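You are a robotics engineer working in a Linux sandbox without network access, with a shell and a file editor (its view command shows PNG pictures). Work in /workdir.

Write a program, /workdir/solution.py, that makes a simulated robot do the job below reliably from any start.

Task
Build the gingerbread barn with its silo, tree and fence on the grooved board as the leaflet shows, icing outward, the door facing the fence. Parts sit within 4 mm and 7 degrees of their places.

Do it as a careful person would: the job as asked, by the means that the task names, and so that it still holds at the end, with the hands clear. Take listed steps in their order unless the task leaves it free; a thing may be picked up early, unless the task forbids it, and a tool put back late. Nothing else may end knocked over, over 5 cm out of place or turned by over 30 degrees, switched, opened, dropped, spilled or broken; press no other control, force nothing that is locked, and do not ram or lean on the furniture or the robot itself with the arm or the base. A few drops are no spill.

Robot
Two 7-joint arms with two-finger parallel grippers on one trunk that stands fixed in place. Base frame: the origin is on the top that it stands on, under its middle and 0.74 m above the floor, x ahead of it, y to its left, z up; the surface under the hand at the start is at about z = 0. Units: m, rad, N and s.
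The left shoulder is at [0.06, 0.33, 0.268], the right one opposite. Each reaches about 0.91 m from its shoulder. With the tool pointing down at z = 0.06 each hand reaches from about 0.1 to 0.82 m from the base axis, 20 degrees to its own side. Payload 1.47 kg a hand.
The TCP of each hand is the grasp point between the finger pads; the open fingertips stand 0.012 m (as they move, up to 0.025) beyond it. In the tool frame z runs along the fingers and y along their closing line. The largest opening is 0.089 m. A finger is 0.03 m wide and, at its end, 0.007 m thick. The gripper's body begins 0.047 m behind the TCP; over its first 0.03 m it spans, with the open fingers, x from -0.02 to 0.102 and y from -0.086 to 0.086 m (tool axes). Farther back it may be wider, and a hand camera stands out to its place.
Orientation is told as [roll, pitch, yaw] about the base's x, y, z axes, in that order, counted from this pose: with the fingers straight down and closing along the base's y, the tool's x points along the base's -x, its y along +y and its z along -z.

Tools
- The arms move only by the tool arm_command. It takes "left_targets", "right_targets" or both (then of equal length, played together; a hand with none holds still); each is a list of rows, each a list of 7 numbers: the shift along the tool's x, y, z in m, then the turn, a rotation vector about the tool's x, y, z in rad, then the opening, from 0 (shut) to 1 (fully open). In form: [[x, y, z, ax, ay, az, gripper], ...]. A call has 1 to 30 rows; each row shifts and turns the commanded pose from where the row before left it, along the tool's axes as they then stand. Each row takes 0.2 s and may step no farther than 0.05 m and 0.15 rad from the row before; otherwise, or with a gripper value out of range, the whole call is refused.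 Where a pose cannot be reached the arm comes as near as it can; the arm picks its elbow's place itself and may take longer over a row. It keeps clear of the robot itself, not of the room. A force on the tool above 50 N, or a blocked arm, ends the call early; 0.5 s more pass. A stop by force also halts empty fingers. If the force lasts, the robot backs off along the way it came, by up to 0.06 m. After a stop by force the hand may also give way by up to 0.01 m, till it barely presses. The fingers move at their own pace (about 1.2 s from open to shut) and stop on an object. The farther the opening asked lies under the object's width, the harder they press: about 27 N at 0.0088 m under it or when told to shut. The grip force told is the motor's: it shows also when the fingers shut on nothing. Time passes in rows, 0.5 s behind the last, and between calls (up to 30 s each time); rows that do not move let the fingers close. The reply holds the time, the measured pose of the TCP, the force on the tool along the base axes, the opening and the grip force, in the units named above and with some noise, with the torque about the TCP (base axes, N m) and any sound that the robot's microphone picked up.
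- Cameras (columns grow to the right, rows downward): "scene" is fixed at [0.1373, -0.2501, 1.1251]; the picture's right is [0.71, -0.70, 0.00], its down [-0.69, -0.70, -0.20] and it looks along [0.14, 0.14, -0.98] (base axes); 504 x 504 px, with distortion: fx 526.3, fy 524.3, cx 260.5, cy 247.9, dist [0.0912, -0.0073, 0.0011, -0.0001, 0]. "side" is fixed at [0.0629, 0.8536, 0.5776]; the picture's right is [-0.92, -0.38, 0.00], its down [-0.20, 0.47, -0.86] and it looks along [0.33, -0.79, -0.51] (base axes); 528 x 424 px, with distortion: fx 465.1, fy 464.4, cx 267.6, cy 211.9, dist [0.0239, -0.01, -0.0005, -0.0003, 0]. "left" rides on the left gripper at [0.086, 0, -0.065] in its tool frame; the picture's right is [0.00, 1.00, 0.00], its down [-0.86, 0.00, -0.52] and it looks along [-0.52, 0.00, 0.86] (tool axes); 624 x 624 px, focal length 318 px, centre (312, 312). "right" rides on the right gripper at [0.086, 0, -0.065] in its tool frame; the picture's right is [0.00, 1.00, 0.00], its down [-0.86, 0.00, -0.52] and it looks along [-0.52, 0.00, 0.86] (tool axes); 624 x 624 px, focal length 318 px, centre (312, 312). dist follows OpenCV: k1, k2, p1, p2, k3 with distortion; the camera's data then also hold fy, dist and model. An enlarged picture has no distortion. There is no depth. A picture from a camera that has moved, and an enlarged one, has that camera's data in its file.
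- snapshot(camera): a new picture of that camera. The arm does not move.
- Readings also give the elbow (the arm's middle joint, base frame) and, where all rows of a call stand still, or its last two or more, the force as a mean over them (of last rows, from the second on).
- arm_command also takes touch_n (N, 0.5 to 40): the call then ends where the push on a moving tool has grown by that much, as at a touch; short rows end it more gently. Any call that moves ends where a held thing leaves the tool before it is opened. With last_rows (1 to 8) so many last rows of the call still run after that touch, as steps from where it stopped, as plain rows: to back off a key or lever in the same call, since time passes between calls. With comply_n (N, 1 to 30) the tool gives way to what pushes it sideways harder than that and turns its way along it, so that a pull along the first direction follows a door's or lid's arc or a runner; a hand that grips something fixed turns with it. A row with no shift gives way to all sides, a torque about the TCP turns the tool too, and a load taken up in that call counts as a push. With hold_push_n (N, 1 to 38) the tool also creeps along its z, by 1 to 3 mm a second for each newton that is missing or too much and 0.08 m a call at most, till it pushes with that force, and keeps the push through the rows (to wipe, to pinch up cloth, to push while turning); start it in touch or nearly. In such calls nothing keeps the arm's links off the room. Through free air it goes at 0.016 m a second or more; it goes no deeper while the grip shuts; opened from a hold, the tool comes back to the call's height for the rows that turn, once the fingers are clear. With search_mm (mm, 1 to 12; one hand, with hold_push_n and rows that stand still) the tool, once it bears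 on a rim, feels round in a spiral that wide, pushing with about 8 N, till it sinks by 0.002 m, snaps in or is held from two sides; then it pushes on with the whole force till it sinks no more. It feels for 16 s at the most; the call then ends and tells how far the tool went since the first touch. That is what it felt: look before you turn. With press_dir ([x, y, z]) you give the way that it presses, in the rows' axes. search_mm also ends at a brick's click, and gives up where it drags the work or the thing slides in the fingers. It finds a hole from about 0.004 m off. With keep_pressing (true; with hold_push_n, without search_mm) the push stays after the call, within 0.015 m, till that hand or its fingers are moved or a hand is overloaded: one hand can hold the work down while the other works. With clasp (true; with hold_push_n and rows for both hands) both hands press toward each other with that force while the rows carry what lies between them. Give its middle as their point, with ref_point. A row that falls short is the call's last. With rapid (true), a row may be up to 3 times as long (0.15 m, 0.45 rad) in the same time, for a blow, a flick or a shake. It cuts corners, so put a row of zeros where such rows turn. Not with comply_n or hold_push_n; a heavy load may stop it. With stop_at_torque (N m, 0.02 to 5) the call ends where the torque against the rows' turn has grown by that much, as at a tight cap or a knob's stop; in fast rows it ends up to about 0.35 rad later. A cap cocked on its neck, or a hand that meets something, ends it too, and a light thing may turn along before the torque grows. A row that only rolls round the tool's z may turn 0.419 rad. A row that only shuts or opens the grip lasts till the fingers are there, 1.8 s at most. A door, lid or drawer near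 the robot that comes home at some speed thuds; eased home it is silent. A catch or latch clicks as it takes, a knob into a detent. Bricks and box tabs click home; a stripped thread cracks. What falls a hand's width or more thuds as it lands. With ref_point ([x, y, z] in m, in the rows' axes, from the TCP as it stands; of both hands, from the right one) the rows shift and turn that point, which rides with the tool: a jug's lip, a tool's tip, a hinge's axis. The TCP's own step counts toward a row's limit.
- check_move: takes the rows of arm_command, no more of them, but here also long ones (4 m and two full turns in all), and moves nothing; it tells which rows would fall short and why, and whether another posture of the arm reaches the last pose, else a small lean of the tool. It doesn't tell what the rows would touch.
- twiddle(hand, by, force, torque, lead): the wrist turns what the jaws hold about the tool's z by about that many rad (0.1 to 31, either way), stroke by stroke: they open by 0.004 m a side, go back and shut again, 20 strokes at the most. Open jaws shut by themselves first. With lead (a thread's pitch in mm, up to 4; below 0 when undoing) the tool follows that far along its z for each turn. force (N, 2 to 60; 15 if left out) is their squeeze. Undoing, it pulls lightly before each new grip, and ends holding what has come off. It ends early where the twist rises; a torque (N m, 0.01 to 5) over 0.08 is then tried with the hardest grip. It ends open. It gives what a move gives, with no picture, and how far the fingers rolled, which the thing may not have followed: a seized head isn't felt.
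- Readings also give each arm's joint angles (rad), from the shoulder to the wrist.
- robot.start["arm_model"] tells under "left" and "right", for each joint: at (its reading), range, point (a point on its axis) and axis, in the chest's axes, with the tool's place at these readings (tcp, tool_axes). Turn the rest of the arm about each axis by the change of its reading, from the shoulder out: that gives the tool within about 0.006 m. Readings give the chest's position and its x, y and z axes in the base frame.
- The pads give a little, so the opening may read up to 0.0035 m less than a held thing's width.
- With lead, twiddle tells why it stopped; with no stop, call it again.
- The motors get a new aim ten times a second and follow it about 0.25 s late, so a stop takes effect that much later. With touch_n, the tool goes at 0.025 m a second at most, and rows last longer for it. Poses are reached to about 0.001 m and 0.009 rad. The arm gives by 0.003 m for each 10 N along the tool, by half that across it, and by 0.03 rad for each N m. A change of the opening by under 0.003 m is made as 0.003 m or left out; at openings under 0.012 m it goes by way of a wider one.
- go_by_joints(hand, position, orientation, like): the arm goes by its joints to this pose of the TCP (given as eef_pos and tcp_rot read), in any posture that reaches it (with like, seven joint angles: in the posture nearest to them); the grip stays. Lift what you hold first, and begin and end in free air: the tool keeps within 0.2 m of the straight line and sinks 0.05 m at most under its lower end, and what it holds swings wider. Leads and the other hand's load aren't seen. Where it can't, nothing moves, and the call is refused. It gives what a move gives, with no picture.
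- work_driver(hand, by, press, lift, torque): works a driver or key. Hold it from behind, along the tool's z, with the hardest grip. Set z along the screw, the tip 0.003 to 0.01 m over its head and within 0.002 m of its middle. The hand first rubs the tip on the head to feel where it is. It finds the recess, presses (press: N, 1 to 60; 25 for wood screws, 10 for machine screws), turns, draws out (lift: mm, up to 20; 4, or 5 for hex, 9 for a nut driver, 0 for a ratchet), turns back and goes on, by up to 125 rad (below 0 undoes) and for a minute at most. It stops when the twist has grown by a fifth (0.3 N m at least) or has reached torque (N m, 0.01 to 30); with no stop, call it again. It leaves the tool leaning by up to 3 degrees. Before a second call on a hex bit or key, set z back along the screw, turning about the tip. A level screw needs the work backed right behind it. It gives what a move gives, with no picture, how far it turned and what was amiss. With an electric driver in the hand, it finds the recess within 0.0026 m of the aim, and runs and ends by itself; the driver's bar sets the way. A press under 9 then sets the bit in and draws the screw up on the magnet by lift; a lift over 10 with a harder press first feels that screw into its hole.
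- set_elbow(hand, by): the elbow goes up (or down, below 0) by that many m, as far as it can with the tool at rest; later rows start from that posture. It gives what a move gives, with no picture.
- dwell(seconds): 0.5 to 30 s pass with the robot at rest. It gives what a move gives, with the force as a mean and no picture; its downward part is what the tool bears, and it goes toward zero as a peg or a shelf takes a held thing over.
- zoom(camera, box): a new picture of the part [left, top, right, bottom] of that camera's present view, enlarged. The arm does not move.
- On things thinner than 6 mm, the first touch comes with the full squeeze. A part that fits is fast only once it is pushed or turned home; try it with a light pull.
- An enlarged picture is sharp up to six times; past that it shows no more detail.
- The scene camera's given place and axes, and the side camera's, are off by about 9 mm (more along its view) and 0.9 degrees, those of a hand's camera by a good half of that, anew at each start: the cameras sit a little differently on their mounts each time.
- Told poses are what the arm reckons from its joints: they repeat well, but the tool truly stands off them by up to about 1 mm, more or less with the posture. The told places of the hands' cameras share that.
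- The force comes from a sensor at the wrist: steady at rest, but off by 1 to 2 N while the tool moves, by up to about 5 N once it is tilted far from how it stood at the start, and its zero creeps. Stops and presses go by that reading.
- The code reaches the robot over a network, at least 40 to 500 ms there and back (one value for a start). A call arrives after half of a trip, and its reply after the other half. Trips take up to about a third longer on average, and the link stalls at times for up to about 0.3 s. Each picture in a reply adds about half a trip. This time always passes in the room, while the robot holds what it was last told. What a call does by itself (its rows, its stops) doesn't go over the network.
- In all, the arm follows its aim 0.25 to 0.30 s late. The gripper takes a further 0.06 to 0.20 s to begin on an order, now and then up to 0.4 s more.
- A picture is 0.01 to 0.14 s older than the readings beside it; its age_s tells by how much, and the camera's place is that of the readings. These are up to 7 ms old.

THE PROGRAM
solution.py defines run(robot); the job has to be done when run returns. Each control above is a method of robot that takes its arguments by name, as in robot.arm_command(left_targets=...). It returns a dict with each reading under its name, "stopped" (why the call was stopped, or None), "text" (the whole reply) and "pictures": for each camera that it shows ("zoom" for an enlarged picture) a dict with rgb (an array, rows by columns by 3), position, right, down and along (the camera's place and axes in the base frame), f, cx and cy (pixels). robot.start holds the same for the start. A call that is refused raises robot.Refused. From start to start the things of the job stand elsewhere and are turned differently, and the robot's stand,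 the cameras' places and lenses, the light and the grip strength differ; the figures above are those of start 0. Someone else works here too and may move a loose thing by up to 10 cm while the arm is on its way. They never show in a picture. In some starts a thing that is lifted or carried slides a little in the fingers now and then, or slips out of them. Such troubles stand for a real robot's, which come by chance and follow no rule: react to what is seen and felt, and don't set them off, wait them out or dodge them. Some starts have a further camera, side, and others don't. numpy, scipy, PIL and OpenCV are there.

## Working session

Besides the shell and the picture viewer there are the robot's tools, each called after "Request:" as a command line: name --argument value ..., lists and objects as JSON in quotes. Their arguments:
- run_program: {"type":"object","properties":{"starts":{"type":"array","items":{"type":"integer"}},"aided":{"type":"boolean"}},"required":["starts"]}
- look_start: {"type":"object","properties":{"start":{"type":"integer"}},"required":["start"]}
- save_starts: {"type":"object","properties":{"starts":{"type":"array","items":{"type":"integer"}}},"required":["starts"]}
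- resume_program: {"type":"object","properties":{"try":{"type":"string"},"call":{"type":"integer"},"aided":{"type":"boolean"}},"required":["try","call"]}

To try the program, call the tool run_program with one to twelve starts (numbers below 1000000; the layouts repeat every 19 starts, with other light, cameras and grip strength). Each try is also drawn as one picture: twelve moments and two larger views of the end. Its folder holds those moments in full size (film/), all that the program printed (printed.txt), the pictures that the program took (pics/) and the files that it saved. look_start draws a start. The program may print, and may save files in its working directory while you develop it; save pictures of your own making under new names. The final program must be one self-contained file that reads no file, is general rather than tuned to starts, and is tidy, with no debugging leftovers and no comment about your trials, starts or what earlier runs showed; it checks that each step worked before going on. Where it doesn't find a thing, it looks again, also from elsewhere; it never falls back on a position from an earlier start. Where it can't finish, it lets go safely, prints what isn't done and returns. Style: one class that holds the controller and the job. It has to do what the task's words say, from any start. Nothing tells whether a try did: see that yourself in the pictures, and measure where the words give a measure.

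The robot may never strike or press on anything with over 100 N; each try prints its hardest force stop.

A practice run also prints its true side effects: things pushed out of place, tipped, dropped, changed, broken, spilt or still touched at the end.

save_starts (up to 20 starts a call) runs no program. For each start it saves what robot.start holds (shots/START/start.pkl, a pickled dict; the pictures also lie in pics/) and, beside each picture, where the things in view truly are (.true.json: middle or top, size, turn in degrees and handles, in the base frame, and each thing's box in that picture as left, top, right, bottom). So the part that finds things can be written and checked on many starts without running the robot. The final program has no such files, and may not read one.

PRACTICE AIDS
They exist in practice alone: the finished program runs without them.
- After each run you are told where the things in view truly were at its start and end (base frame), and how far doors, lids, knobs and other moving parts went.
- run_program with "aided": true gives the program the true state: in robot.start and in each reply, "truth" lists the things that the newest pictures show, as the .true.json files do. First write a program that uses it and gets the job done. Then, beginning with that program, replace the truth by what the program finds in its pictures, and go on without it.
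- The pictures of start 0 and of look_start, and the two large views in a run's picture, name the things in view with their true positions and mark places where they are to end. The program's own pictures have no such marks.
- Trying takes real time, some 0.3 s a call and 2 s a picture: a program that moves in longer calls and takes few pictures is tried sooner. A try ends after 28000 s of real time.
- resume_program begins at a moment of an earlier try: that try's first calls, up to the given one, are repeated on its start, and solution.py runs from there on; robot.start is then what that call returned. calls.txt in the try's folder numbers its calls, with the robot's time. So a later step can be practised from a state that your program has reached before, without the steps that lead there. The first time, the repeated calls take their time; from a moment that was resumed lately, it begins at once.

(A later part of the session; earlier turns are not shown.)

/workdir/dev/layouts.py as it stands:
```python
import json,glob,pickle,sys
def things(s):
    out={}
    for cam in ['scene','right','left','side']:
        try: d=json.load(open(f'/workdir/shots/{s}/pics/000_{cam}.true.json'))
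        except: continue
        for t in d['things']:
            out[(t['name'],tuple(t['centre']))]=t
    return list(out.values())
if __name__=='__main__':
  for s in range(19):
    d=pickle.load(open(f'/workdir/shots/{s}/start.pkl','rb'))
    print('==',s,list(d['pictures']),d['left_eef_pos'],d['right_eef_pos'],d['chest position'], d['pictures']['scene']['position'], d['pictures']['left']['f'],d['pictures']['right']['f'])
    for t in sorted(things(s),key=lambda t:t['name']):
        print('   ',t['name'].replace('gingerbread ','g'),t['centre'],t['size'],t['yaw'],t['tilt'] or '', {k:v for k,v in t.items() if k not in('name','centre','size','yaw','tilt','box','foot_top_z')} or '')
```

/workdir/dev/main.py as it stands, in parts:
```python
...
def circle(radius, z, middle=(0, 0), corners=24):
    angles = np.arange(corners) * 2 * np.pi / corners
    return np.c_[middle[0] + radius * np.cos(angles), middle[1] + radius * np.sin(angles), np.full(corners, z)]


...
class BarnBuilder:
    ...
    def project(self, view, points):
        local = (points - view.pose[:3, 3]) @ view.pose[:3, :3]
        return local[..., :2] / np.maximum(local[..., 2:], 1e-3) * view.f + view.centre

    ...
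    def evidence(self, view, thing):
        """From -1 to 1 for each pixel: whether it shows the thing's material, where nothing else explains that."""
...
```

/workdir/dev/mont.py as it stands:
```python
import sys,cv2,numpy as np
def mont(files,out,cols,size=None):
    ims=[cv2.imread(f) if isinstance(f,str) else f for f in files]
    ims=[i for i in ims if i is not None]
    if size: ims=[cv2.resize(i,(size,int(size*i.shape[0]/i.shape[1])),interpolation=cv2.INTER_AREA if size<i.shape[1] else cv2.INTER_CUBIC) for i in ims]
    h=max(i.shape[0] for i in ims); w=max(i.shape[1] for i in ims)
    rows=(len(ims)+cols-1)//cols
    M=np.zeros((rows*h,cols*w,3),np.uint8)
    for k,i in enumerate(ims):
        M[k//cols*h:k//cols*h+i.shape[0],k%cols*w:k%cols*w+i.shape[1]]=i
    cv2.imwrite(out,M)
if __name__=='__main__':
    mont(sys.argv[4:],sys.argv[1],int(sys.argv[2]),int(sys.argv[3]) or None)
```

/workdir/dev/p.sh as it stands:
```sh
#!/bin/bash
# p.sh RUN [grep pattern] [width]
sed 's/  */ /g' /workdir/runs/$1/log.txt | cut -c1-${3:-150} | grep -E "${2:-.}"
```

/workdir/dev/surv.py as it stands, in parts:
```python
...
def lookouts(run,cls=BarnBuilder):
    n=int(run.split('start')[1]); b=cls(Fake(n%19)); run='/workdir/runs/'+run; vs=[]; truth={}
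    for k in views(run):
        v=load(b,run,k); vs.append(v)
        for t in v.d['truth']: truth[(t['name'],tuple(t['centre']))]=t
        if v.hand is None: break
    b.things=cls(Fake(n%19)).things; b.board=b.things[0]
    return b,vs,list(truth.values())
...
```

Request:
run_program --starts '[22,24,25,26,27,28,29,30]'

```text
start 22: the program ran to its end; ended at 987 s after 485 calls; force stops 0; side effects: none; picture: runs/039_start22/film.png
truly, at the start (base frame, m): grooved cake board middle [0.303, 0.131, 0.01], turned 171.0 degrees; door gable middle [0.295, 0.33, 0.055], turned -106.0 degrees; window gable middle [0.354, -0.079, 0.055], turned -89.0 degrees; gingerbread wall middle [0.245, 0.345, 0.034], turned -106.0 degrees; gingerbread roof middle [0.18, 0.495, 0.012], turned -68.0 degrees; gingerbread wall middle [0.302, -0.08, 0.034], turned -89.0 degrees; gingerbread roof middle [0.097, -0.185, 0.012], turned -128.0 degrees; peppermint stick middle [0.475, 0.401, 0.02], turned 170.0 degrees; gingerbread silo middle [0.103, 0.028, 0.043], turned -136.0 degrees; candy dome middle [0.439, -0.029, 0.015], turned 162.0 degrees; gingerbread tree middle [0.25, -0.081, 0.044], turned -89.0 degrees; gingerbread fence middle [0.195, 0.359, 0.025], turned -106.0 degrees; gingerbread leaflet middle [0.589, 0.08, 0.133], turned -92.0 degrees; candy rest middle [0.475, 0.401, 0.01], turned -100.0 degrees; biscuit rest middle [0.302, -0.08, 0.009], turned -89.0 degrees; biscuit rest middle [0.245, 0.345, 0.009], turned -106.0 degrees
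truly, at the end (base frame, m): grooved cake board middle [0.303, 0.131, 0.01], turned 171.0 degrees; door gable middle [0.344, 0.148, 0.057], turned 171.0 degrees; window gable middle [0.33, 0.055, 0.057], turned -9.0 degrees; gingerbread wall middle [0.378, 0.094, 0.036], turned 82.0 degrees; gingerbread roof middle [0.372, 0.096, 0.092], turned -9.0 degrees; gingerbread wall middle [0.296, 0.107, 0.036], turned -99.0 degrees; gingerbread roof middle [0.302, 0.107, 0.092], turned 171.0 degrees; peppermint stick middle [0.337, 0.101, 0.113], turned -9.0 degrees; gingerbread silo middle [0.223, 0.097, 0.051], turned -107.0 degrees; candy dome middle [0.223, 0.096, 0.102], turned 155.0 degrees; gingerbread tree middle [0.233, 0.182, 0.046], turned -9.0 degrees; gingerbread fence middle [0.351, 0.196, 0.027], turned -8.0 degrees
The barn is built.
seated 11 hops 11 slides []

start 24: the program ran to its end; ended at 941 s after 519 calls; force stops 0; side effects: none; picture: runs/039_start24/film.png
truly, at the start (base frame, m): grooved cake board middle [0.339, 0.101, 0.01], turned -97.0 degrees; door gable middle [0.477, 0.331, 0.055], turned -88.0 degrees; window gable middle [0.352, -0.115, 0.055], turned -90.0 degrees; gingerbread wall middle [0.425, 0.329, 0.034], turned -88.0 degrees; gingerbread roof middle [0.257, 0.437, 0.012], turned 54.0 degrees; gingerbread wall middle [0.3, -0.115, 0.034], turned -90.0 degrees; gingerbread roof middle [0.45, -0.157, 0.012], turned -151.0 degrees; peppermint stick middle [0.376, 0.483, 0.02], turned 179.0 degrees; gingerbread silo middle [0.286, -0.335, 0.043], turned 111.0 degrees; candy dome middle [0.179, -0.029, 0.015], turned 73.0 degrees; gingerbread tree middle [0.248, -0.115, 0.044], turned -90.0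 degrees; gingerbread fence middle [0.373, 0.328, 0.025], turned -88.0 degrees; biscuit rest middle [0.425, 0.329, 0.009], turned -88.0 degrees; gingerbread leaflet middle [0.639, 0.054, 0.133], turned -89.0 degrees; candy rest middle [0.376, 0.483, 0.01], turned -91.0 degrees; biscuit rest middle [0.3, -0.115, 0.009], turned -90.0 degrees
truly, at the end (base frame, m): grooved cake board middle [0.339, 0.101, 0.01], turned -97.0 degrees; door gable middle [0.32, 0.142, 0.057], turned -97.0 degrees; window gable middle [0.414, 0.13, 0.057], turned 83.0 degrees; gingerbread wall middle [0.371, 0.178, 0.036], turned 173.0 degrees; gingerbread roof middle [0.371, 0.171, 0.092], turned -97.0 degrees; gingerbread wall middle [0.362, 0.094, 0.036], turned -7.0 degrees; gingerbread roof middle [0.362, 0.101, 0.092], turned -97.0 degrees; peppermint stick middle [0.368, 0.136, 0.113], turned -97.0 degrees; gingerbread silo middle [0.376, 0.022, 0.051], turned 165.0 degrees; candy dome middle [0.376, 0.023, 0.102], turned 102.0 degrees; gingerbread tree middle [0.29, 0.03, 0.046], turned -97.0 degrees; gingerbread fence middle [0.271, 0.147, 0.027], turned 83.0 degrees
The barn is built.
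seated 11 hops 12 slides [('door', '6'), ('wall', '6'), ('wall', '7')]

start 25: the program ran to its end; ended at 2390 s after 1192 calls; force stops 0; side effects: none; picture: runs/039_start25/film.png
truly, at the start (base frame, m): grooved cake board middle [0.231, 0.136, 0.01], turned 84.0 degrees; door gable middle [0.328, 0.377, 0.055], turned -74.0 degrees; window gable middle [0.405, -0.07, 0.055], turned -87.0 degrees; gingerbread wall middle [0.279, 0.362, 0.034], turned -74.0 degrees; gingerbread roof middle [0.441, 0.317, 0.012], turned -14.0 degrees; gingerbread wall middle [0.353, -0.072, 0.034], turned -87.0 degrees; gingerbread roof middle [0.177, -0.239, 0.012], turned 75.0 degrees; peppermint stick middle [0.326, 0.579, 0.02], turned 177.0 degrees; gingerbread silo middle [0.122, -0.126, 0.043], turned -9.0 degrees; candy dome middle [0.41, -0.313, 0.015], turned -119.0 degrees; gingerbread tree middle [0.301, -0.075, 0.044], turned -87.0 degrees; gingerbread fence middle [0.229, 0.348, 0.025], turned -74.0 degrees; biscuit rest middle [0.353, -0.072, 0.009], turned -87.0 degrees; gingerbread leaflet middle [0.626, 0.125, 0.133], turned -88.0 degrees; mixing bowl middle [0.585, -0.35, 0.058], turned -90.0 degrees; biscuit rest middle [0.279, 0.362, 0.009], turned -74.0 degrees
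truly, at the end (base frame, m): grooved cake board middle [0.231, 0.136, 0.01], turned 84.0 degrees; door gable middle [0.251, 0.097, 0.057], turned 84.0 degrees; window gable middle [0.156, 0.106, 0.057], turned -96.0 degrees; gingerbread wall middle [0.199, 0.06, 0.036], turned -6.0 degrees; gingerbread roof middle [0.2, 0.066, 0.092], turned -96.0 degrees; gingerbread wall middle [0.208, 0.143, 0.036], turned 174.0 degrees; gingerbread roof middle [0.207, 0.136, 0.092], turned -96.0 degrees; peppermint stick middle [0.205, 0.101, 0.113], turned 84.0 degrees; gingerbread silo middle [0.193, 0.215, 0.051], turned -92.0 degrees; candy dome middle [0.193, 0.215, 0.102], turned 48.0 degrees; gingerbread tree middle [0.279, 0.208, 0.046], turned -95.0 degrees; gingerbread fence middle [0.299, 0.092, 0.027], turned -96.0 degrees
Setback: the stick is not where it was.
Setback: the stick is not where it was.
Setback: the stick is not where it was.
Setback: the stick is not where it was.
Setback: the stick is not where it was.
The barn is built.
seated 11 hops 11 slides []

start 26: the program ran to its end; ended at 1002 s after 498 calls; force stops 0; side effects: none; picture: runs/039_start26/film.png
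truly, at the start (base frame, m): grooved cake board middle [0.249, 0.055, 0.01], turned 168.0 degrees; door gable middle [0.266, 0.289, 0.055], turned -69.0 degrees; window gable middle [0.37, -0.149, 0.055], turned -64.0 degrees; gingerbread wall middle [0.218, 0.271, 0.034], turned -69.0 degrees; gingerbread roof middle [0.278, 0.481, 0.012], turned -49.0 degrees; gingerbread wall middle [0.323, -0.171, 0.034], turned -64.0 degrees; gingerbread roof middle [0.214, -0.335, 0.012], turned -43.0 degrees; peppermint stick middle [0.403, 0.4, 0.02], turned 171.0 degrees; gingerbread silo middle [0.061, -0.171, 0.043], turned 149.0 degrees; candy dome middle [0.374, -0.299, 0.015], turned 4.0 degrees; gingerbread tree middle [0.276, -0.194, 0.044], turned -64.0 degrees; gingerbread fence middle [0.169, 0.253, 0.025], turned -69.0 degrees; gingerbread leaflet middle [0.628, 0.024, 0.133], turned -92.0 degrees; biscuit rest middle [0.323, -0.171, 0.009], turned -64.0 degrees; mixing bowl middle [0.585, -0.45, 0.058], turned -90.0 degrees; biscuit rest middle [0.218, 0.271, 0.009], turned -69.0 degrees
truly, at the end (base frame, m): grooved cake board middle [0.249, 0.055, 0.01], turned 168.0 degrees; door gable middle [0.291, 0.07, 0.057], turned 168.0 degrees; window gable middle [0.271, -0.023, 0.057], turned -12.0 degrees; gingerbread wall middle [0.322, 0.016, 0.036], turned 78.0 degrees; gingerbread roof middle [0.316, 0.016, 0.092], turned 168.0 degrees; gingerbread wall middle [0.241, 0.032, 0.036], turned -102.0 degrees; gingerbread roof middle [0.246, 0.031, 0.092], turned -12.0 degrees; peppermint stick middle [0.281, 0.023, 0.113], turned 168.0 degrees; gingerbread silo middle [0.167, 0.025, 0.051], turned 171.0 degrees; candy dome middle [0.167, 0.024, 0.102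], turned 72.0 degrees; gingerbread tree middle [0.183, 0.109, 0.046], turned -12.0 degrees; gingerbread fence middle [0.301, 0.117, 0.027], turned -12.0 degrees
The barn is built.
seated 11 hops 15 slides []

start 27: the program ran to its end; ended at 792 s after 465 calls; force stops 0; side effects: none; picture: runs/039_start27/film.png
truly, at the start (base frame, m): grooved cake board middle [0.349, 0.171, 0.01], turned -7.0 degrees; door gable middle [0.326, 0.388, 0.055], turned -115.0 degrees; window gable middle [0.364, -0.081, 0.055], turned -98.0 degrees; gingerbread wall middle [0.279, 0.41, 0.034], turned -115.0 degrees; gingerbread roof middle [0.263, 0.583, 0.012], turned 148.0 degrees; gingerbread wall middle [0.313, -0.074, 0.034], turned -98.0 degrees; gingerbread roof middle [0.162, -0.237, 0.012], turned -10.0 degrees; peppermint stick middle [0.406, 0.564, 0.02], turned -163.0 degrees; gingerbread silo middle [0.515, -0.119, 0.043], turned 21.0 degrees; candy dome middle [0.432, -0.05, 0.015], turned -125.0 degrees; gingerbread tree middle [0.261, -0.066, 0.044], turned -98.0 degrees; gingerbread fence middle [0.232, 0.432, 0.025], turned -115.0 degrees; gingerbread leaflet middle [0.63, 0.153, 0.133], turned -92.0 degrees; biscuit rest middle [0.313, -0.074, 0.009], turned -98.0 degrees; candy rest middle [0.406, 0.564, 0.01], turned -73.0 degrees; biscuit rest middle [0.279, 0.41, 0.009], turned -115.0 degrees
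truly, at the end (base frame, m): grooved cake board middle [0.349, 0.171, 0.01], turned -7.0 degrees; door gable middle [0.309, 0.152, 0.057], turned -7.0 degrees; window gable middle [0.321, 0.246, 0.057], turned 173.0 degrees; gingerbread wall middle [0.274, 0.203, 0.036], turned -97.0 degrees; gingerbread roof middle [0.279, 0.202, 0.092], turned -7.0 degrees; gingerbread wall middle [0.356, 0.193, 0.036], turned 83.0 degrees; gingerbread roof middle [0.35, 0.195, 0.092], turned 173.0 degrees; peppermint stick middle [0.315, 0.199, 0.113], turned 173.0 degrees; gingerbread silo middle [0.429, 0.207, 0.051], turned 61.0 degrees; candy dome middle [0.429, 0.207, 0.102], turned -82.0 degrees; gingerbread tree middle [0.42, 0.122, 0.046], turned -7.0 degrees; gingerbread fence middle [0.303, 0.104, 0.027], turned 173.0 degrees
The barn is built.
seated 11 hops 13 slides [('dome', '3')]

start 28: the program ran to its end; ended at 4709 s after 2548 calls; force stops 0; side effects: none; picture: runs/039_start28/film.png
truly, at the start (base frame, m): grooved cake board middle [0.283, 0.128, 0.01], turned 10.0 degrees; door gable middle [0.271, 0.371, 0.055], turned -66.0 degrees; window gable middle [0.275, -0.067, 0.055], turned -86.0 degrees; gingerbread wall middle [0.223, 0.349, 0.034], turned -66.0 degrees; gingerbread roof middle [0.276, 0.597, 0.012], turned -73.0 degrees; gingerbread wall middle [0.223, -0.07, 0.034], turned -86.0 degrees; gingerbread roof middle [0.271, -0.294, 0.012], turned 117.0 degrees; peppermint stick middle [0.381, 0.439, 0.02], turned 157.0 degrees; gingerbread silo middle [0.5, -0.088, 0.043], turned 123.0 degrees; candy dome middle [0.506, -0.182, 0.015], turned 79.0 degrees; gingerbread tree middle [0.171, -0.074, 0.044],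 turned -86.0 degrees; gingerbread fence middle [0.176, 0.328, 0.025], turned -66.0 degrees; gingerbread leaflet middle [0.567, 0.247, 0.133], turned -94.0 degrees; biscuit rest middle [0.223, -0.07, 0.009], turned -86.0 degrees; candy rest middle [0.381, 0.439, 0.01], turned -113.0 degrees; biscuit rest middle [0.223, 0.349, 0.009], turned -66.0 degrees
truly, at the end (base frame, m): grooved cake board middle [0.283, 0.128, 0.01], turned 10.0 degrees; door gable middle [0.25, 0.097, 0.057], turned 10.0 degrees; window gable middle [0.234, 0.192, 0.057], turned -170.0 degrees; gingerbread wall middle [0.282, 0.152, 0.036], turned 99.0 degrees; gingerbread roof middle [0.277, 0.151, 0.092], turned -170.0 degrees; gingerbread wall middle [0.204, 0.138, 0.036], turned -80.0 degrees; gingerbread roof middle [0.207, 0.14, 0.092], turned -170.0 degrees; peppermint stick middle [0.087, 0.092, 0.006], turned -148.0 degrees; gingerbread silo middle [0.349, 0.185, 0.051], turned 168.0 degrees; candy dome middle [0.349, 0.186, 0.102], turned 126.0 degrees; gingerbread tree middle [0.365, 0.101, 0.046], turned 9.0 degrees; gingerbread fence middle [0.257, 0.05, 0.027], turned -170.0 degrees
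Setback: the fingers missed the roof.
Setback: the roof did not stay in its place.
Setback: the roof cannot be found.
Setback: the stick did not stay in its place.
Setback: the stick cannot be found.
Setback: the stick is not where it was.
Setback: the right hand did not arrive (stopped in row 13 (left hand): the arm was blocked (arm near the other arm); the commanded pose is now the measured one).
Setback: the stick cannot be found.
Setback: the stick cannot be found.
Setback: the right hand did not arrive (stopped in row 12 (left hand): the arm was blocked (arm near the other arm); the commanded pose is now the measured one).
Not done: stick.
seated 10 hops 58 slides [('roof', '-4'), ('roof', '-5'), ('roof', '0'), ('roof', '38'), ('roof', '40')]

start 29: the program ran to its end; ended at 864 s after 464 calls; force stops 0; side effects: none; picture: runs/039_start29/film.png
truly, at the start (base frame, m): grooved cake board middle [0.405, 0.042, 0.01], turned -87.0 degrees; door gable middle [0.227, 0.181, 0.055], turned -68.0 degrees; window gable middle [0.233, -0.115, 0.055], turned -114.0 degrees; gingerbread wall middle [0.179, 0.161, 0.034], turned -68.0 degrees; gingerbread roof middle [0.273, 0.495, 0.012], turned -132.0 degrees; gingerbread wall middle [0.186, -0.094, 0.034], turned -114.0 degrees; gingerbread roof middle [0.326, -0.481, 0.012], turned 2.0 degrees; peppermint stick middle [0.394, 0.413, 0.02], turned -161.0 degrees; gingerbread silo middle [0.387, -0.253, 0.043], turned 123.0 degrees; candy dome middle [0.396, -0.173, 0.015], turned 44.0 degrees; gingerbread tree middle [0.138, -0.073, 0.044], turned -114.0 degrees; gingerbread fence middle [0.131, 0.142, 0.025], turned -68.0 degrees; gingerbread leaflet middle [0.629, 0.049, 0.133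], turned -90.0 degrees; mixing bowl middle [0.585, -0.45, 0.058], turned -90.0 degrees; biscuit rest middle [0.186, -0.094, 0.009], turned -114.0 degrees; biscuit rest middle [0.179, 0.161, 0.009], turned -68.0 degrees
truly, at the end (base frame, m): grooved cake board middle [0.405, 0.042, 0.01], turned -87.0 degrees; door gable middle [0.38, 0.079, 0.057], turned -87.0 degrees; window gable middle [0.474, 0.084, 0.057], turned 93.0 degrees; gingerbread wall middle [0.43, 0.041, 0.036], turned 4.0 degrees; gingerbread roof middle [0.425, 0.117, 0.092], turned 93.0 degrees; gingerbread wall middle [0.424, 0.124, 0.036], turned -177.0 degrees; gingerbread roof middle [0.429, 0.046, 0.092], turned 93.0 degrees; peppermint stick middle [0.428, 0.081, 0.113], turned -87.0 degrees; gingerbread silo middle [0.455, -0.029, 0.051], turned 157.0 degrees; candy dome middle [0.455, -0.029, 0.102], turned 49.0 degrees; gingerbread tree middle [0.37, -0.035, 0.046], turned -87.0 degrees; gingerbread fence middle [0.331, 0.077, 0.027], turned -87.0 degrees
The barn is built.
seated 11 hops 13 slides [('tree', '5'), ('window', '4')]

start 30: the program ran to its end; ended at 1747 s after 927 calls; force stops 0; side effects: none; picture: runs/039_start30/film.png
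truly, at the start (base frame, m): grooved cake board middle [0.235, 0.149, 0.01], turned -81.0 degrees; door gable middle [0.296, 0.397, 0.055], turned -96.0 degrees; window gable middle [0.247, -0.115, 0.055], turned -112.0 degrees; gingerbread wall middle [0.244, 0.403, 0.034], turned -96.0 degrees; gingerbread roof middle [0.17, 0.579, 0.012], turned 138.0 degrees; gingerbread wall middle [0.199, -0.096, 0.034], turned -112.0 degrees; gingerbread roof middle [0.249, -0.252, 0.012], turned -54.0 degrees; peppermint stick middle [0.292, 0.548, 0.02], turned -154.0 degrees; gingerbread silo middle [0.405, 0.055, 0.043], turned -108.0 degrees; candy dome middle [0.36, -0.026, 0.015], turned 126.0 degrees; gingerbread tree middle [0.151, -0.076, 0.044], turned -112.0 degrees; gingerbread fence middle [0.192, 0.408, 0.025], turned -96.0 degrees; gingerbread leaflet middle [0.573, 0.186, 0.133], turned -88.0 degrees; biscuit rest middle [0.244, 0.403, 0.009], turned -96.0 degrees; biscuit rest middle [0.199, -0.096, 0.009], turned -112.0 degrees; candy rest middle [0.292, 0.548, 0.01], turned -64.0 degrees
truly, at the end (base frame, m): grooved cake board middle [0.235, 0.149, 0.01], turned -81.0 degrees; door gable middle [0.206, 0.183, 0.057], turned -81.0 degrees; window gable middle [0.299, 0.198, 0.057], turned 99.0 degrees; gingerbread wall middle [0.246, 0.231, 0.036], turned -171.0 degrees; gingerbread roof middle [0.249, 0.226, 0.092], turned 99.0 degrees; gingerbread wall middle [0.26, 0.149, 0.036], turned 9.0 degrees; gingerbread roof middle [0.258, 0.156, 0.092], turned -81.0 degrees; peppermint stick middle [0.292, 0.548, 0.02], turned -154.0 degrees; gingerbread silo middle [0.405, 0.055, 0.043], turned -108.0 degrees; candy dome middle [0.36, -0.026, 0.015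], turned 126.0 degrees; gingerbread tree middle [0.151, -0.076, 0.044], turned -112.0 degrees; gingerbread fence middle [0.192, 0.408, 0.025], turned -96.0 degrees
Setback: the left hand did not arrive (stopped in row 17 (left hand): the arm was blocked (arm near the other arm); the commanded pose is now the measured one).
Setback: the stick is not where it was.
Setback: the right hand did not arrive (stopped in row 11 (left hand): the arm was blocked (arm near the other arm); the commanded pose is now the measured one).
Setback: the right hand did not arrive (stopped in row 11 (left hand): the arm was blocked (arm near the other arm); the commanded pose is now the measured one).
Setback: the right hand did not arrive (stopped in row 11 (left hand): the arm was blocked (arm near the other arm); the commanded pose is now the measured one).
Setback: the right hand did not arrive (stopped in row 11 (left hand): the arm was blocked (arm near the other arm); the commanded pose is now the measured one).
Setback: the right hand did not arrive (stopped in row 11 (left hand): the arm was blocked (arm near the other arm); the commanded pose is now the measured one).
Setback: the right hand did not arrive (stopped in row 11 (left hand): the arm was blocked (arm near the other arm); the commanded pose is now the measured one).
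Setback: the right hand did not arrive (stopped in row 11 (left hand): the arm was blocked (arm near the other arm); the commanded pose is now the measured one).
Setback: the right hand did not arrive (stopped in row 11 (left hand): the arm was blocked (arm near the other arm); the commanded pose is now the measured one).
Not done: stick, silo, dome, fence, tree.
seated 6 hops 6 slides []
```

```bash
cd /workdir; dev/p.sh 039_start25 "stick|TROUBLE|rest" 150 | head -50
```

```text
[102 t=191.9] found rest 0.2651 [790.35 822.46 0. ] 21.35
[102 t=191.9] found rest 0.2651 [790.24 822.65 0. ] 21.5
[102 t=191.9] found rest 0.2651 [790.58 821.66 0.02] -158.8
[121 t=241.7] found stick 0 [785.49 820.56 20. ] 22.03
[130 t=262.9] tracked stick 2 [np.float64(0.13), np.float64(0.12), np.float64(0.12)] [572.77 79.81 40.54]
[146 t=299.7] tracked stick 3 [np.float64(0.08), np.float64(0.08), np.float64(0.08), np.float64(0.19), np.float64(0.18)] [571.58 -59.41 51.62]
[186 t=385.0] still there rest 0.1119
[186 t=385.0] found rest 0.1296 [605.19 855.56 0.01] 88.04
[186 t=385.0] found rest 0.1061 [611.73 822.3 -0.01] 82.84
[186 t=385.0] found rest 0.1259 [603.51 823.34 -0.01] 83.18
[186 t=385.0] found stick 0 [785.68 820.64 19.99] 20.22
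[199 t=418.3] tracked stick 3 [np.float64(0.45), np.float64(0.46), np.float64(0.44), np.float64(0.44), np.float64(0.46), np.float64(0.46), np.float64(
[199 t=418.3] icing stick 0 []
[199 t=418.3] lies stick [536.17 94.67 8.27] [ 3.52 5.01 999.98]
[441 t=878.9] plan stick left 0 17.57 0
[444 t=884.4] refine stick 0.5075 [-0.14 4.78 0.01] [ 0.04 -0. 1.8 ]
[444 t=884.4] TROUBLE the stick is not where it was
[481 t=954.7] still there rest 0.2874
[481 t=954.7] found rest 0.2782 [790.75 821.29 0.01] -159.6
[481 t=954.7] found rest 0.2782 [790.67 821.42 0.01] 20.47
[481 t=954.7] found rest 0.2833 [783.97 834.83 0.01] 23.04
[508 t=999.6] found stick 0 [779.75 833.04 20. ] 23.14
[521 t=1034.2] tracked stick 3 [np.float64(0.06), np.float64(0.1), np.float64(0.09), np.float64(0.09), np.float64(0.08), np.float64(0.18), np.float64(
[537 t=1072.2] tracked stick 3 [np.float64(0.12), np.float64(0.12), np.float64(0.08), np.float64(0.08), np.float64(0.21)] [573.01 235.86 42.09]
[574 t=1145.4] still there rest 0.1
[574 t=1145.4] found rest 0.1264 [605.36 857.84 0.01] 88.56
[574 t=1145.4] found rest 0.1197 [611.57 824.37 -0.01] 80.06
[574 t=1145.4] found rest 0.1319 [603.72 825.37 -0.01] 82.73
[598 t=1189.6] found stick 0 [782.92 834.38 20.01] 22.82
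[615 t=1234.0] tracked stick 3 [np.float64(0.47), np.float64(0.46), np.float64(0.47), np.float64(0.46), np.float64(0.46), np.float64(0.46), np.float64
[615 t=1234.0] icing stick 0 []
[615 t=1234.0] lies stick [535.48 127.43 7.81] [ 6.13 0.46 999.98]
[619 t=1244.1] plan stick left 0 17.59 0
[622 t=1250.4] refine stick 0.4925 [ 0.37 -5.84 0.01] [-0.03 -0. -2.45]
[622 t=1250.4] TROUBLE the stick is not where it was
[659 t=1323.1] still there rest 0.1097
[659 t=1323.1] found rest 0.2846 [788.01 826.59 0.01] 22.62
[659 t=1323.1] found rest 0.2846 [788.06 826.27 0.01] 22.5
[659 t=1323.1] found rest 0.2816 [787.83 827.53 0.01] 22.32
[685 t=1367.7] found stick 0 [788.24 826.69 20.01] 22.76
[698 t=1405.0] tracked stick 2 [np.float64(0.13), np.float64(0.11), np.float64(0.16), np.float64(0.12), np.float64(0.15), np.float64(0.13), np.float64
[735 t=1477.6] still there rest 0.09375
[735 t=1477.6] found rest 0.1192 [603.6 824.66 -0.01] 82.07
[735 t=1477.6] found rest 0.1227 [614.05 823.03 -0.01] 76.6
[735 t=1477.6] found rest 0.1119 [614.32 823.02 -0.01] 79.17
[759 t=1519.6] found stick 0 [788.81 826.93 20.01] 22.77
[776 t=1562.7] tracked stick 3 [np.float64(0.44), np.float64(0.46), np.float64(0.46), np.float64(0.46), np.float64(0.46), np.float64(0.46), np.float64
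[776 t=1562.7] icing stick 0 []
[776 t=1562.7] lies stick [536.02 94.73 8.52] [ 3.31 0.37 999.99]
[780 t=1571.3] plan stick left 0 18.78 15
```

```bash
cd /workdir && dev/p.sh 039_start30 "." 230 | grep -n -E "blocked|TROUBLE|stick|swivel" | head -30
```

```text
1:[2] swivel left [ 1.29 -0.69 -0.64 1.87 -0.4 1.83 -2.47] [0.05 0.49 0.52]
27:[130 t=239.5] found stick 0 [733.99 814.24 20.01] 23.96
30:[143 t=270.3] tracked stick 3 [np.float64(0.18), np.float64(0.18), np.float64(0.19), np.float64(0.19), np.float64(0.13), np.float64(0.19), np.float64(0.17), np.float64(0.13)] [524.72 1.54 59.59]
31:[151] swivel left [-0.62 -0.36 0.74 2.44 0.3 0.89 3.06] [0.03 0.26 0.56]
33:[156 t=296.6] tracked stick 3 [np.float64(0.09), np.float64(0.13), np.float64(0.07), np.float64(0.09), np.float64(0.09), np.float64(0.09), np.float64(0.09)] [522.23 273.13 33.28]
92:[193 t=365.2] found stick 0 [735.89 814.44 20.01] 24.35
95:[206 t=397.9] tracked stick 3 [np.float64(0.11), np.float64(0.08), np.float64(0.09), np.float64(0.09), np.float64(0.08), np.float64(0.09), np.float64(0.09), np.float64(0.09)] [523.46 127.46 42.12]
97:[219 t=425.4] tracked stick 3 [np.float64(0.44), np.float64(0.43), np.float64(0.24), np.float64(0.44), np.float64(0.26), np.float64(0.43), np.float64(0.11), np.float64(0.11)] [480.96 258.3 24.38]
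116:[257 t=491.6] found stick 0 [676.32 887.3 20.03] 60.08
129: [279 arm_command] stops so far: 1 | stopped in row 17 (left hand): the arm was blocked (arm near the other arm); the commanded pose is now the measured one
130:[279 t=526.2] TROUBLE the left hand did not arrive (stopped in row 17 (left hand): the arm was blocked (arm near the other arm); the commanded pose is now the measured one)
172:[318 t=596.2] found stick 0.04669 [716.11 730.01 19.93] 151.4
181:[330 t=625.5] tracked stick 3 [np.float64(0.08), np.float64(0.06), np.float64(0.07), np.float64(0.07), np.float64(0.07), np.float64(0.07), np.float64(0.06), np.float64(0.16)] [513.38 134.95 34.89]
189:[343 t=653.3] tracked stick 3 [np.float64(0.47), np.float64(0.47), np.float64(0.36), np.float64(0.45), np.float64(0.47), np.float64(0.43), np.float64(0.47), np.float64(0.44)] [482.08 249.68 12.7 ]
190:[343 t=653.3] icing stick 0 []
191:[343 t=653.3] lies stick [479.8 256.03 7.11] [ 1.99 0.84 1000. ]
253:[399] swivel left [ 0.28 -0.69 0.66 2.79 0.21 1.24 2.39] [-0.1 0.34 0.52]
260:[402] swivel left [ 0.27 -0.64 0.71 2.83 0.23 1.13 2.42] [-0.09 0.33 0.53]
266:[404] swivel left [ 0.24 -0.55 0.77 2.87 0.23 1.01 2.45] [-0.07 0.32 0.54]
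429:[548 t=1026.0] plan stick left 0 18.66 15
431:[551 t=1031.0] refine stick 0.4478 [-0.61 5.98 0. ] [ 0.01 -0. -0.76]
432:[551 t=1031.0] TROUBLE the stick is not where it was
464: [593 arm_command] stops so far: 2 | stopped in row 11 (left hand): the arm was blocked (arm near the other arm); the commanded pose is now the measured one
465:[593 t=1110.2] TROUBLE the right hand did not arrive (stopped in row 11 (left hand): the arm was blocked (arm near the other arm); the commanded pose is now the measured one)
499: [640 arm_command] stops so far: 3 | stopped in row 11 (left hand): the arm was blocked (arm near the other arm); the commanded pose is now the measured one
500:[640 t=1198.8] TROUBLE the right hand did not arrive (stopped in row 11 (left hand): the arm was blocked (arm near the other arm); the commanded pose is now the measured one)
534: [687 arm_command] stops so far: 4 | stopped in row 11 (left hand): the arm was blocked (arm near the other arm); the commanded pose is now the measured one
535:[687 t=1286.3] TROUBLE the right hand did not arrive (stopped in row 11 (left hand): the arm was blocked (arm near the other arm); the commanded pose is now the measured one)
569: [734 arm_command] stops so far: 5 | stopped in row 11 (left hand): the arm was blocked (arm near the other arm); the commanded pose is now the measured one
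570:[734 t=1377.2] TROUBLE the right hand did not arrive (stopped in row 11 (left hand): the arm was blocked (arm near the other arm); the commanded pose is now the measured one)
```

```bash
cd /workdir && dev/p.sh 039_start28 "roof|TROUBLE" 130 | grep -v -E "check_move" | head -70
```

```text
[124 t=222.5] found roof 0.4453 [ 271.86 -291.63 0.18] 116.7
[124 t=222.5] found roof 0.4479 [ 271.85 -291.63 0.18] 116.7
[124 t=222.5] found roof 0.4427 [ 271.85 -291.62 0.18] 116.8
[124 t=222.5] found roof 0.5558 [276.21 595.09 1.95] -73.09
[124 t=222.5] found roof 0.5532 [276.21 595.09 1.94] 106.9
[124 t=222.5] found roof 0.5532 [276.21 595.09 1.94] 106.9
[364 t=637.3] plan roof left 0 3.203 28
[367 t=642.7] refine roof 1 [-0.46 -2. -0.04] [ 0.22 -0.28 -1.98]
[371 t=649.6] gripped roof 16.3 0.1
[373 t=652.0] TROUBLE the fingers missed the roof
[424 t=745.5] still there roof 0.5286
[443 t=792.2] tracked roof 3 [np.float64(0.8), np.float64(0.8), np.float64(0.8), np.float64(0.8), np.float64(0.8), np.float64(0.8)
[443 t=792.2] icing roof 1619 [1383, 1383, -1622, -1622]
[443 t=792.2] lies roof [ 330.33 -343.94 12.49] [ -1.97 0.23 1000. ]
[447 t=801.5] plan roof right 0 2.125 15
[450 t=806.7] refine roof 0.9714 [ 0.18 0.45 -0.38] [ 1.9 0.75 -0.72]
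[454 t=812.7] gripped roof 18.7 6.8
[460 t=821.1] slide roof 0 69.08 [ 69076.52 132000. ] -0.05
[460 t=821.1] in hand roof 0.8672 [-0.07 -0.47 -0.08] [8.87 2.96 1.52]
[462 t=824.7] slide roof -1 80.81 [ 78322.04 109000. ] -0.05
[462 t=824.7] in hand roof 0.945 [-0.09 -0.49 -0.07] [9.1 3.31 1.37]
[463 t=830.0] lowered roof 0 True 1.629 [0. 0. 0.] [-1.47 0.33 1.63]
[467 t=834.4] inspect roof 0.8167 [-0.36 -1.2 0.6 ] [-2.53 0.22 21.01]
[474 t=850.3] plan roof left 0 1.579 0
[477 t=856.2] refine roof 1 [-0.17 1.79 -1.71] [ 1.7 -0.99 -0.2 ]
[481 t=862.9] gripped roof 18.7 6.7
[486 t=870.1] slide roof -1 77.81 [70947.43 87000. ] -0.05
[486 t=870.1] in hand roof 1 [-0.12 -0.47 -0.14] [ 2.79 -5.47 2.22]
[488 t=873.4] slide roof -1 54.38 [46142.11 62000. ] -0.05
[488 t=873.4] in hand roof 0.9846 [-0.21 -0.15 0.01] [ 0.11 -8.18 -11.53]
[490 t=875.5] slide roof -1 37.45 [23413.63 61000. ] -0.05
[490 t=875.5] in hand roof 0.7846 [-0.26 -0.19 -0.03] [ 0.26 -6.72 -9.72]
[491 t=880.8] lowered roof 0 True 0.2275 [0. 0. 0.] [ 1.22 -0.41 0.23]
[638 t=1144.1] inspect roof 0.2598 [ 0.25 -0.82 1.68] [23.73 -0.31 64.19]
[638 t=1144.1] inspect roof 0.8179 [ 1.24 -0.03 0.43] [-3.71 0.32 -2.23]
[638 t=1144.1] TROUBLE the roof did not stay in its place
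[689 t=1235.2] inspect roof 0.8489 [ 0.1 -0. 0.75] [-4.29 2.33 -6.33]
[711 t=1286.5] tracked roof 3 [np.float64(0.3), np.float64(0.39), np.float64(0.29), np.float64(0.31), np.float64(0.18), np.float64
[767 t=1394.7] inspect roof 0.8813 [0.12 0.1 0.6 ] [-4.27 3.28 -6.38]
[789 t=1444.1] tracked roof 3 [np.float64(0.35), np.float64(0.25), np.float64(0.14)] [221.05 147.16 27.68]
[799 t=1464.1] tracked roof 2 [np.float64(0.13), np.float64(0.14), np.float64(0.14), np.float64(0.16), np.float64(0.01)] [-16.31 2
[857 t=1571.2] inspect roof 0.8853 [0.38 0.17 0.51] [-4.61 4.08 -5.67]
[879 t=1619.2] tracked roof 3 [np.float64(0.25)] [230.94 144.85 38.68]
[879 t=1619.2] TROUBLE the roof cannot be found
[935 t=1723.0] inspect roof 0.8804 [0.06 0.17 0.54] [-5.34 4.9 -4.94]
[957 t=1772.1] tracked roof 3 [np.float64(0.35), np.float64(0.32), np.float64(0.25), np.float64(0.3), np.float64(0.4), np.float64(
[971 t=1798.6] tracked roof 3 [np.float64(0.38), np.float64(0.29), np.float64(0.38), np.float64(0.23)] [213.67 156.25 33.22]
[1027 t=1908.3] inspect roof 0.8777 [0.11 0.15 0.58] [-6.88 4.07 -4.71]
[1049 t=1957.9] tracked roof 3 [np.float64(0.17), np.float64(0.24)] [229.92 141.19 31.22]
[1059 t=1977.8] tracked roof 2 [np.float64(0.1), np.float64(0.15)] [-10.28 17.53 38.74]
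[1117 t=2085.0] inspect roof 0.8442 [ 1.19 -0.11 0.42] [-4.76 3.28 -1.93]
[1139 t=2135.5] tracked roof 3 [np.float64(0.29)] [222.25 141.93 26.24]
[1153 t=2162.1] tracked roof 3 [np.float64(0.36), np.float64(0.34), np.float64(0.35), np.float64(0.35), np.float64(0.91), np.float
[1153 t=2162.1] icing roof 1941 [-1943, -1943, 1689, 1689]
[1153 t=2162.1] lies roof [202.75 138.11 93.55] [598.26 -18.16 801.1 ]
[1157 t=2169.5] plan roof right 0 0.6533 0
[1160 t=2174.5] refine roof 0.9858 [ 0.29 -0.18 -0.32] [-0.55 -0.68 0.19]
[1164 t=2181.5] gripped roof 18.4 6.8
[1169 t=2186.7] slide roof -2 105.8 [ 4002.71 145000. ] -0.065
[1169 t=2186.7] in hand roof 0.8836 [-0.74 -0.01 -0.26] [ 7.24 -5.88 -1.39]
[1171 t=2190.2] slide roof -2 106.3 [ 42579.1 152000. ] -0.065
[1171 t=2190.2] in hand roof 0.7039 [-0.16 1.07 -0.13] [-12.62 2.37 -1.28]
[1173 t=2192.4] slide roof -2 101.1 [ 43304.77 153000. ] -0.065
[1173 t=2192.4] in hand roof 0.8831 [-0.76 -0.03 -0.23] [ 7.48 -8.21 -1.67]
[1174 t=2196.3] lowered roof 0 True 7.28 [0. 0. 0.] [ 2.48 -0.15 7.28]
[1176 t=2197.6] slide roof -1 -28.83 [-30973.72 153000. ] -0.05
[1176 t=2197.6] in hand roof 0.5461 [ 0.41 -1.39 0.52] [ -7.99 -16.47 -59.55]
[1178 t=2199.7] slide roof -2 -27.27 [-30238.78 152000. ] -0.05
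[1178 t=2199.7] in hand roof 0.5425 [ 0.39 -1.32 0.47] [ -8.93 -17.33 -60.46]
[1179 t=2203.7] lowered roof 1 True 6.221 [-0.83 -0.14 -0.71] [1. 0.01 6.22]
```

```bash
cd /workdir && cat dev/show.py dev/surv.py dev/replay.py dev/chk.py; ls runs/039_start25/view* | head -32 | xargs -n1 basename | tr '\n' ' '; du -sh runs; df -h . | tail -1
```

```text
import sys; sys.path.insert(0,'/workdir/dev')
from replay import *
from mont import mont
run=sys.argv[1]; b=builder(int(run.split('start')[1])); ims=[]
overlay='-n' not in sys.argv
for n in [int(a) for a in sys.argv[2:] if a!='-n']:
    v=load(b,run,n); im=cv2.resize(v.raw[:,:,::-1],None,fx=1.25,fy=1.25,interpolation=cv2.INTER_CUBIC)
    for t in b.things:
        P=t.pose
        if any(b.things[i] is t for i in (v.d['load'] or [])): P=v.tool@t.held
        if P is not None and overlay: draw(b,v,t,P,im,up=1.25)
    cv2.putText(im,str(n),(5,25),0,0.8,(255,255,0),2); ims.append(im)
mont(ims,'/tmp/m.png',2 if len(ims)<=4 else 3,None if len(ims)<=4 else 560)
import sys; sys.path.insert(0,'/workdir/dev')
from replay import *
import time
KINDS = {"grooved cake board": "board", "door gable": "gable", "window gable": "gable", "gingerbread wall": "wall", "gingerbread roof": "roof",
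         "peppermint stick": "stick", "gingerbread silo": "silo", "candy dome": "dome", "gingerbread tree": "tree", "gingerbread fence": "fence", "biscuit rest": "rack", "candy rest": "rest"}
RUNS=['030_start0','029_start1','026_start2','030_start3','029_start4']+[f'030_start{i}' for i in range(5,13)]
def lookouts(run,cls=BarnBuilder):
    n=int(run.split('start')[1]); b=cls(Fake(n%19)); run='/workdir/runs/'+run; vs=[]; truth={}
    for k in views(run):
        v=load(b,run,k); vs.append(v)
        for t in v.d['truth']: truth[(t['name'],tuple(t['centre']))]=t
        if v.hand is None: break
    b.things=cls(Fake(n%19)).things; b.board=b.things[0]
    return b,vs,list(truth.values())
def mounts(run):
    run='/workdir/runs/'+run; return pickle.load(open(f'{run}/view{views(run)[-1]:04d}.pkl','rb'))['mount']
"""Offline replay of the views of a run."""
import sys,glob,json,pickle,numpy as np,cv2
sys.path.insert(0,'/workdir/dev')
from main import *
np.set_printoptions(precision=2,suppress=True,linewidth=200)
class Fake:
    def __init__(s,start=0): s.start=pickle.load(open(f'/workdir/shots/{start}/start.pkl','rb'))
def builder(start=0): return BarnBuilder(Fake(start%19))
def index(run):
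    out={}
    for f in sorted(glob.glob(f'{run}/pics/*.json')):
        if 'true' in f: continue
        j=json.load(open(f)); out.setdefault((tuple(j['position']),tuple(j['along']),round(j['f'],1),round(j['cx'],1),j.get('age_s')),f[:-5]+'.png')
    return out
_idx={}
def load(b,run,n):
    d=pickle.load(open(f'{run}/view{n:04d}.pkl','rb'))
    if run not in _idx: _idx[run]=index(run)
    p=d['pic']; f=_idx[run][(tuple(p['position']),tuple(p['along']),round(p['f'],1),round(p['cx'],1),p.get('age_s'))]
    p=dict(p); p['rgb']=cv2.imread(f)[:,:,::-1].copy()
    v=b.make_view(d['hand'] or 'scene',p,d['pose']); v.hand,v.tool=d['hand'],d['tool']
    if d['hand']: v.fingers=b.hand_model(d['opening'])
    b.things=[]
    for name,kind,pose,held,seat in d['things']:
        if kind not in b.shapes: kind='dome'; pose=None
        t=SimpleNamespace(name=name,kind=kind,shape=b.shapes[kind],pose=pose,base=None,seat=None,held=held,stays=[]); b.things.append(t)
        if kind=='board': b.board=t
    v.d=d; v.file=f; v.raw=p['rgb']
    return v
def views(run): return [int(f[-8:-4]) for f in sorted(glob.glob(f'{run}/view*.pkl'))]
def draw(b,v,thing,pose,im=None,reach=0.002,up=2):
    if im is None: im=cv2.resize(v.raw[:,:,::-1],None,fx=up,fy=up,interpolation=cv2.INTER_CUBIC)
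    pts,ac,off,tr=b.measure(v,thing,pose,reach)
    for p,q,t in zip(b.project(v,pts),b.project(v,pts+ac*off[:,None]),tr):
        cv2.circle(im,tuple(((p+0.5)*up-0.5).round().astype(int).tolist()),int(up>2)*2+1,(0,255,0),-1)
        if t>0.3: cv2.circle(im,tuple(((q+0.5)*up-0.5).round().astype(int).tolist()),int(up>2)*2+1,(255,0,255),-1)
    return im
"""Compares a survey's state with the truth of its layout."""
import sys; sys.path.insert(0,'/workdir/dev')
from surv import *
from layouts import things
def check(run):
    n=int(run.split('start')[1]); f=sorted(glob.glob(f'/workdir/runs/{run}/state*.pkl'))
    if not f: return print(run,'no state')
    st=pickle.load(open(f[0],'rb')); T=things(n%19); out=[]
    for th in st['things']:
        name={'rack':'wall','rest':'stick'}.get(th.kind,th.kind)
        t=min([t for t in T if KINDS.get(t['name'])==name],key=lambda t:norm(np.array(t['centre'][:2])-th.pose[:2,3]))
        per=360 if th.kind in('board','gable','wall') else 180
        dy=(t['yaw']-heading(th.pose)/DEG+per/2)%per-per/2
        out.append(f"{th.name[:4]} {norm(th.pose[:2,3]-t['centre'][:2])*1000:.0f}"+(f"/{dy:.0f}" if th.kind not in('dome','silo') and abs(dy)>1.5 else '')+(' WRONG' if th.kind=='gable' and th.name!=t['name'] else ''))
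    print(run,' '.join(out))
    return st
if __name__=='__main__':
    for r in sys.argv[1:]: check(r)
view0012.pkl view0014.pkl view0016.pkl view0018.pkl view0020.pkl view0022.pkl view0024.pkl view0028.pkl view0030.pkl view0032.pkl view0034.pkl view0036.pkl view0038.pkl view0040.pkl view0041.pkl view0046.pkl view0049.pkl view0055.pkl view0061.pkl view0067.pkl view0070.pkl view0082.pkl view0085.pkl view0088.pkl view0096.pkl view0099.pkl view0102.pkl view0106.pkl view0109.pkl view0118.pkl view0121.pkl view0127.pkl 4.9G	runs
/dev/vda        252G  6.5G   75G   8% /
```

```bash
cd /workdir && cat > /tmp/t1.py <<'EOF'
import sys; sys.path.insert(0,'/workdir/dev')
from surv import *
from mont import mont
ims=[]
for run,p in (('039_start25',(0.326,0.579,0.01)),('039_start30',(0.292,0.548,0.01))):
    b,vs,truth=lookouts(run)
    rest=[t for t in b.things if t.kind=='rest'][0]
    sel=[]
    for v in vs:
        px=b.project(v,np.array(p))
        if (px>0).all() and (px<v.size).all(): sel.append((v,px))
    print(run,len(sel),b.cast)
    for v,px in sel[:4]:
        im=v.raw[:,:,::-1].copy(); e=b.evidence(v,rest)
        im[e>0.3]=(0,255,0) if 0 else im[e>0.3]
        ev=np.clip(e*127+128,0,255).astype(np.uint8)
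        cv2.circle(im,tuple(px.astype(int).tolist()),40,(0,0,255),1)
        ev=cv2.cvtColor(ev,cv2.COLOR_GRAY2BGR); cv2.circle(ev,tuple(px.astype(int).tolist()),40,(0,0,255),1)
        ims+= [im,ev]
mont(ims,'/tmp/m.png',4,420)
EOF
python3 /tmp/t1.py
```

```text
039_start25 10 {'scene': array([0.05, 0.02]), 'right': array([0.04, 0.05]), 'left': array([0.03, 0.02]), 'side': array([-0.02, -0.02])}
039_start30 10 {'scene': array([-0.  ,  0.02]), 'right': array([0.  , 0.02]), 'left': array([-0.01, -0.02]), 'side': array([0.  , 0.02])}
```

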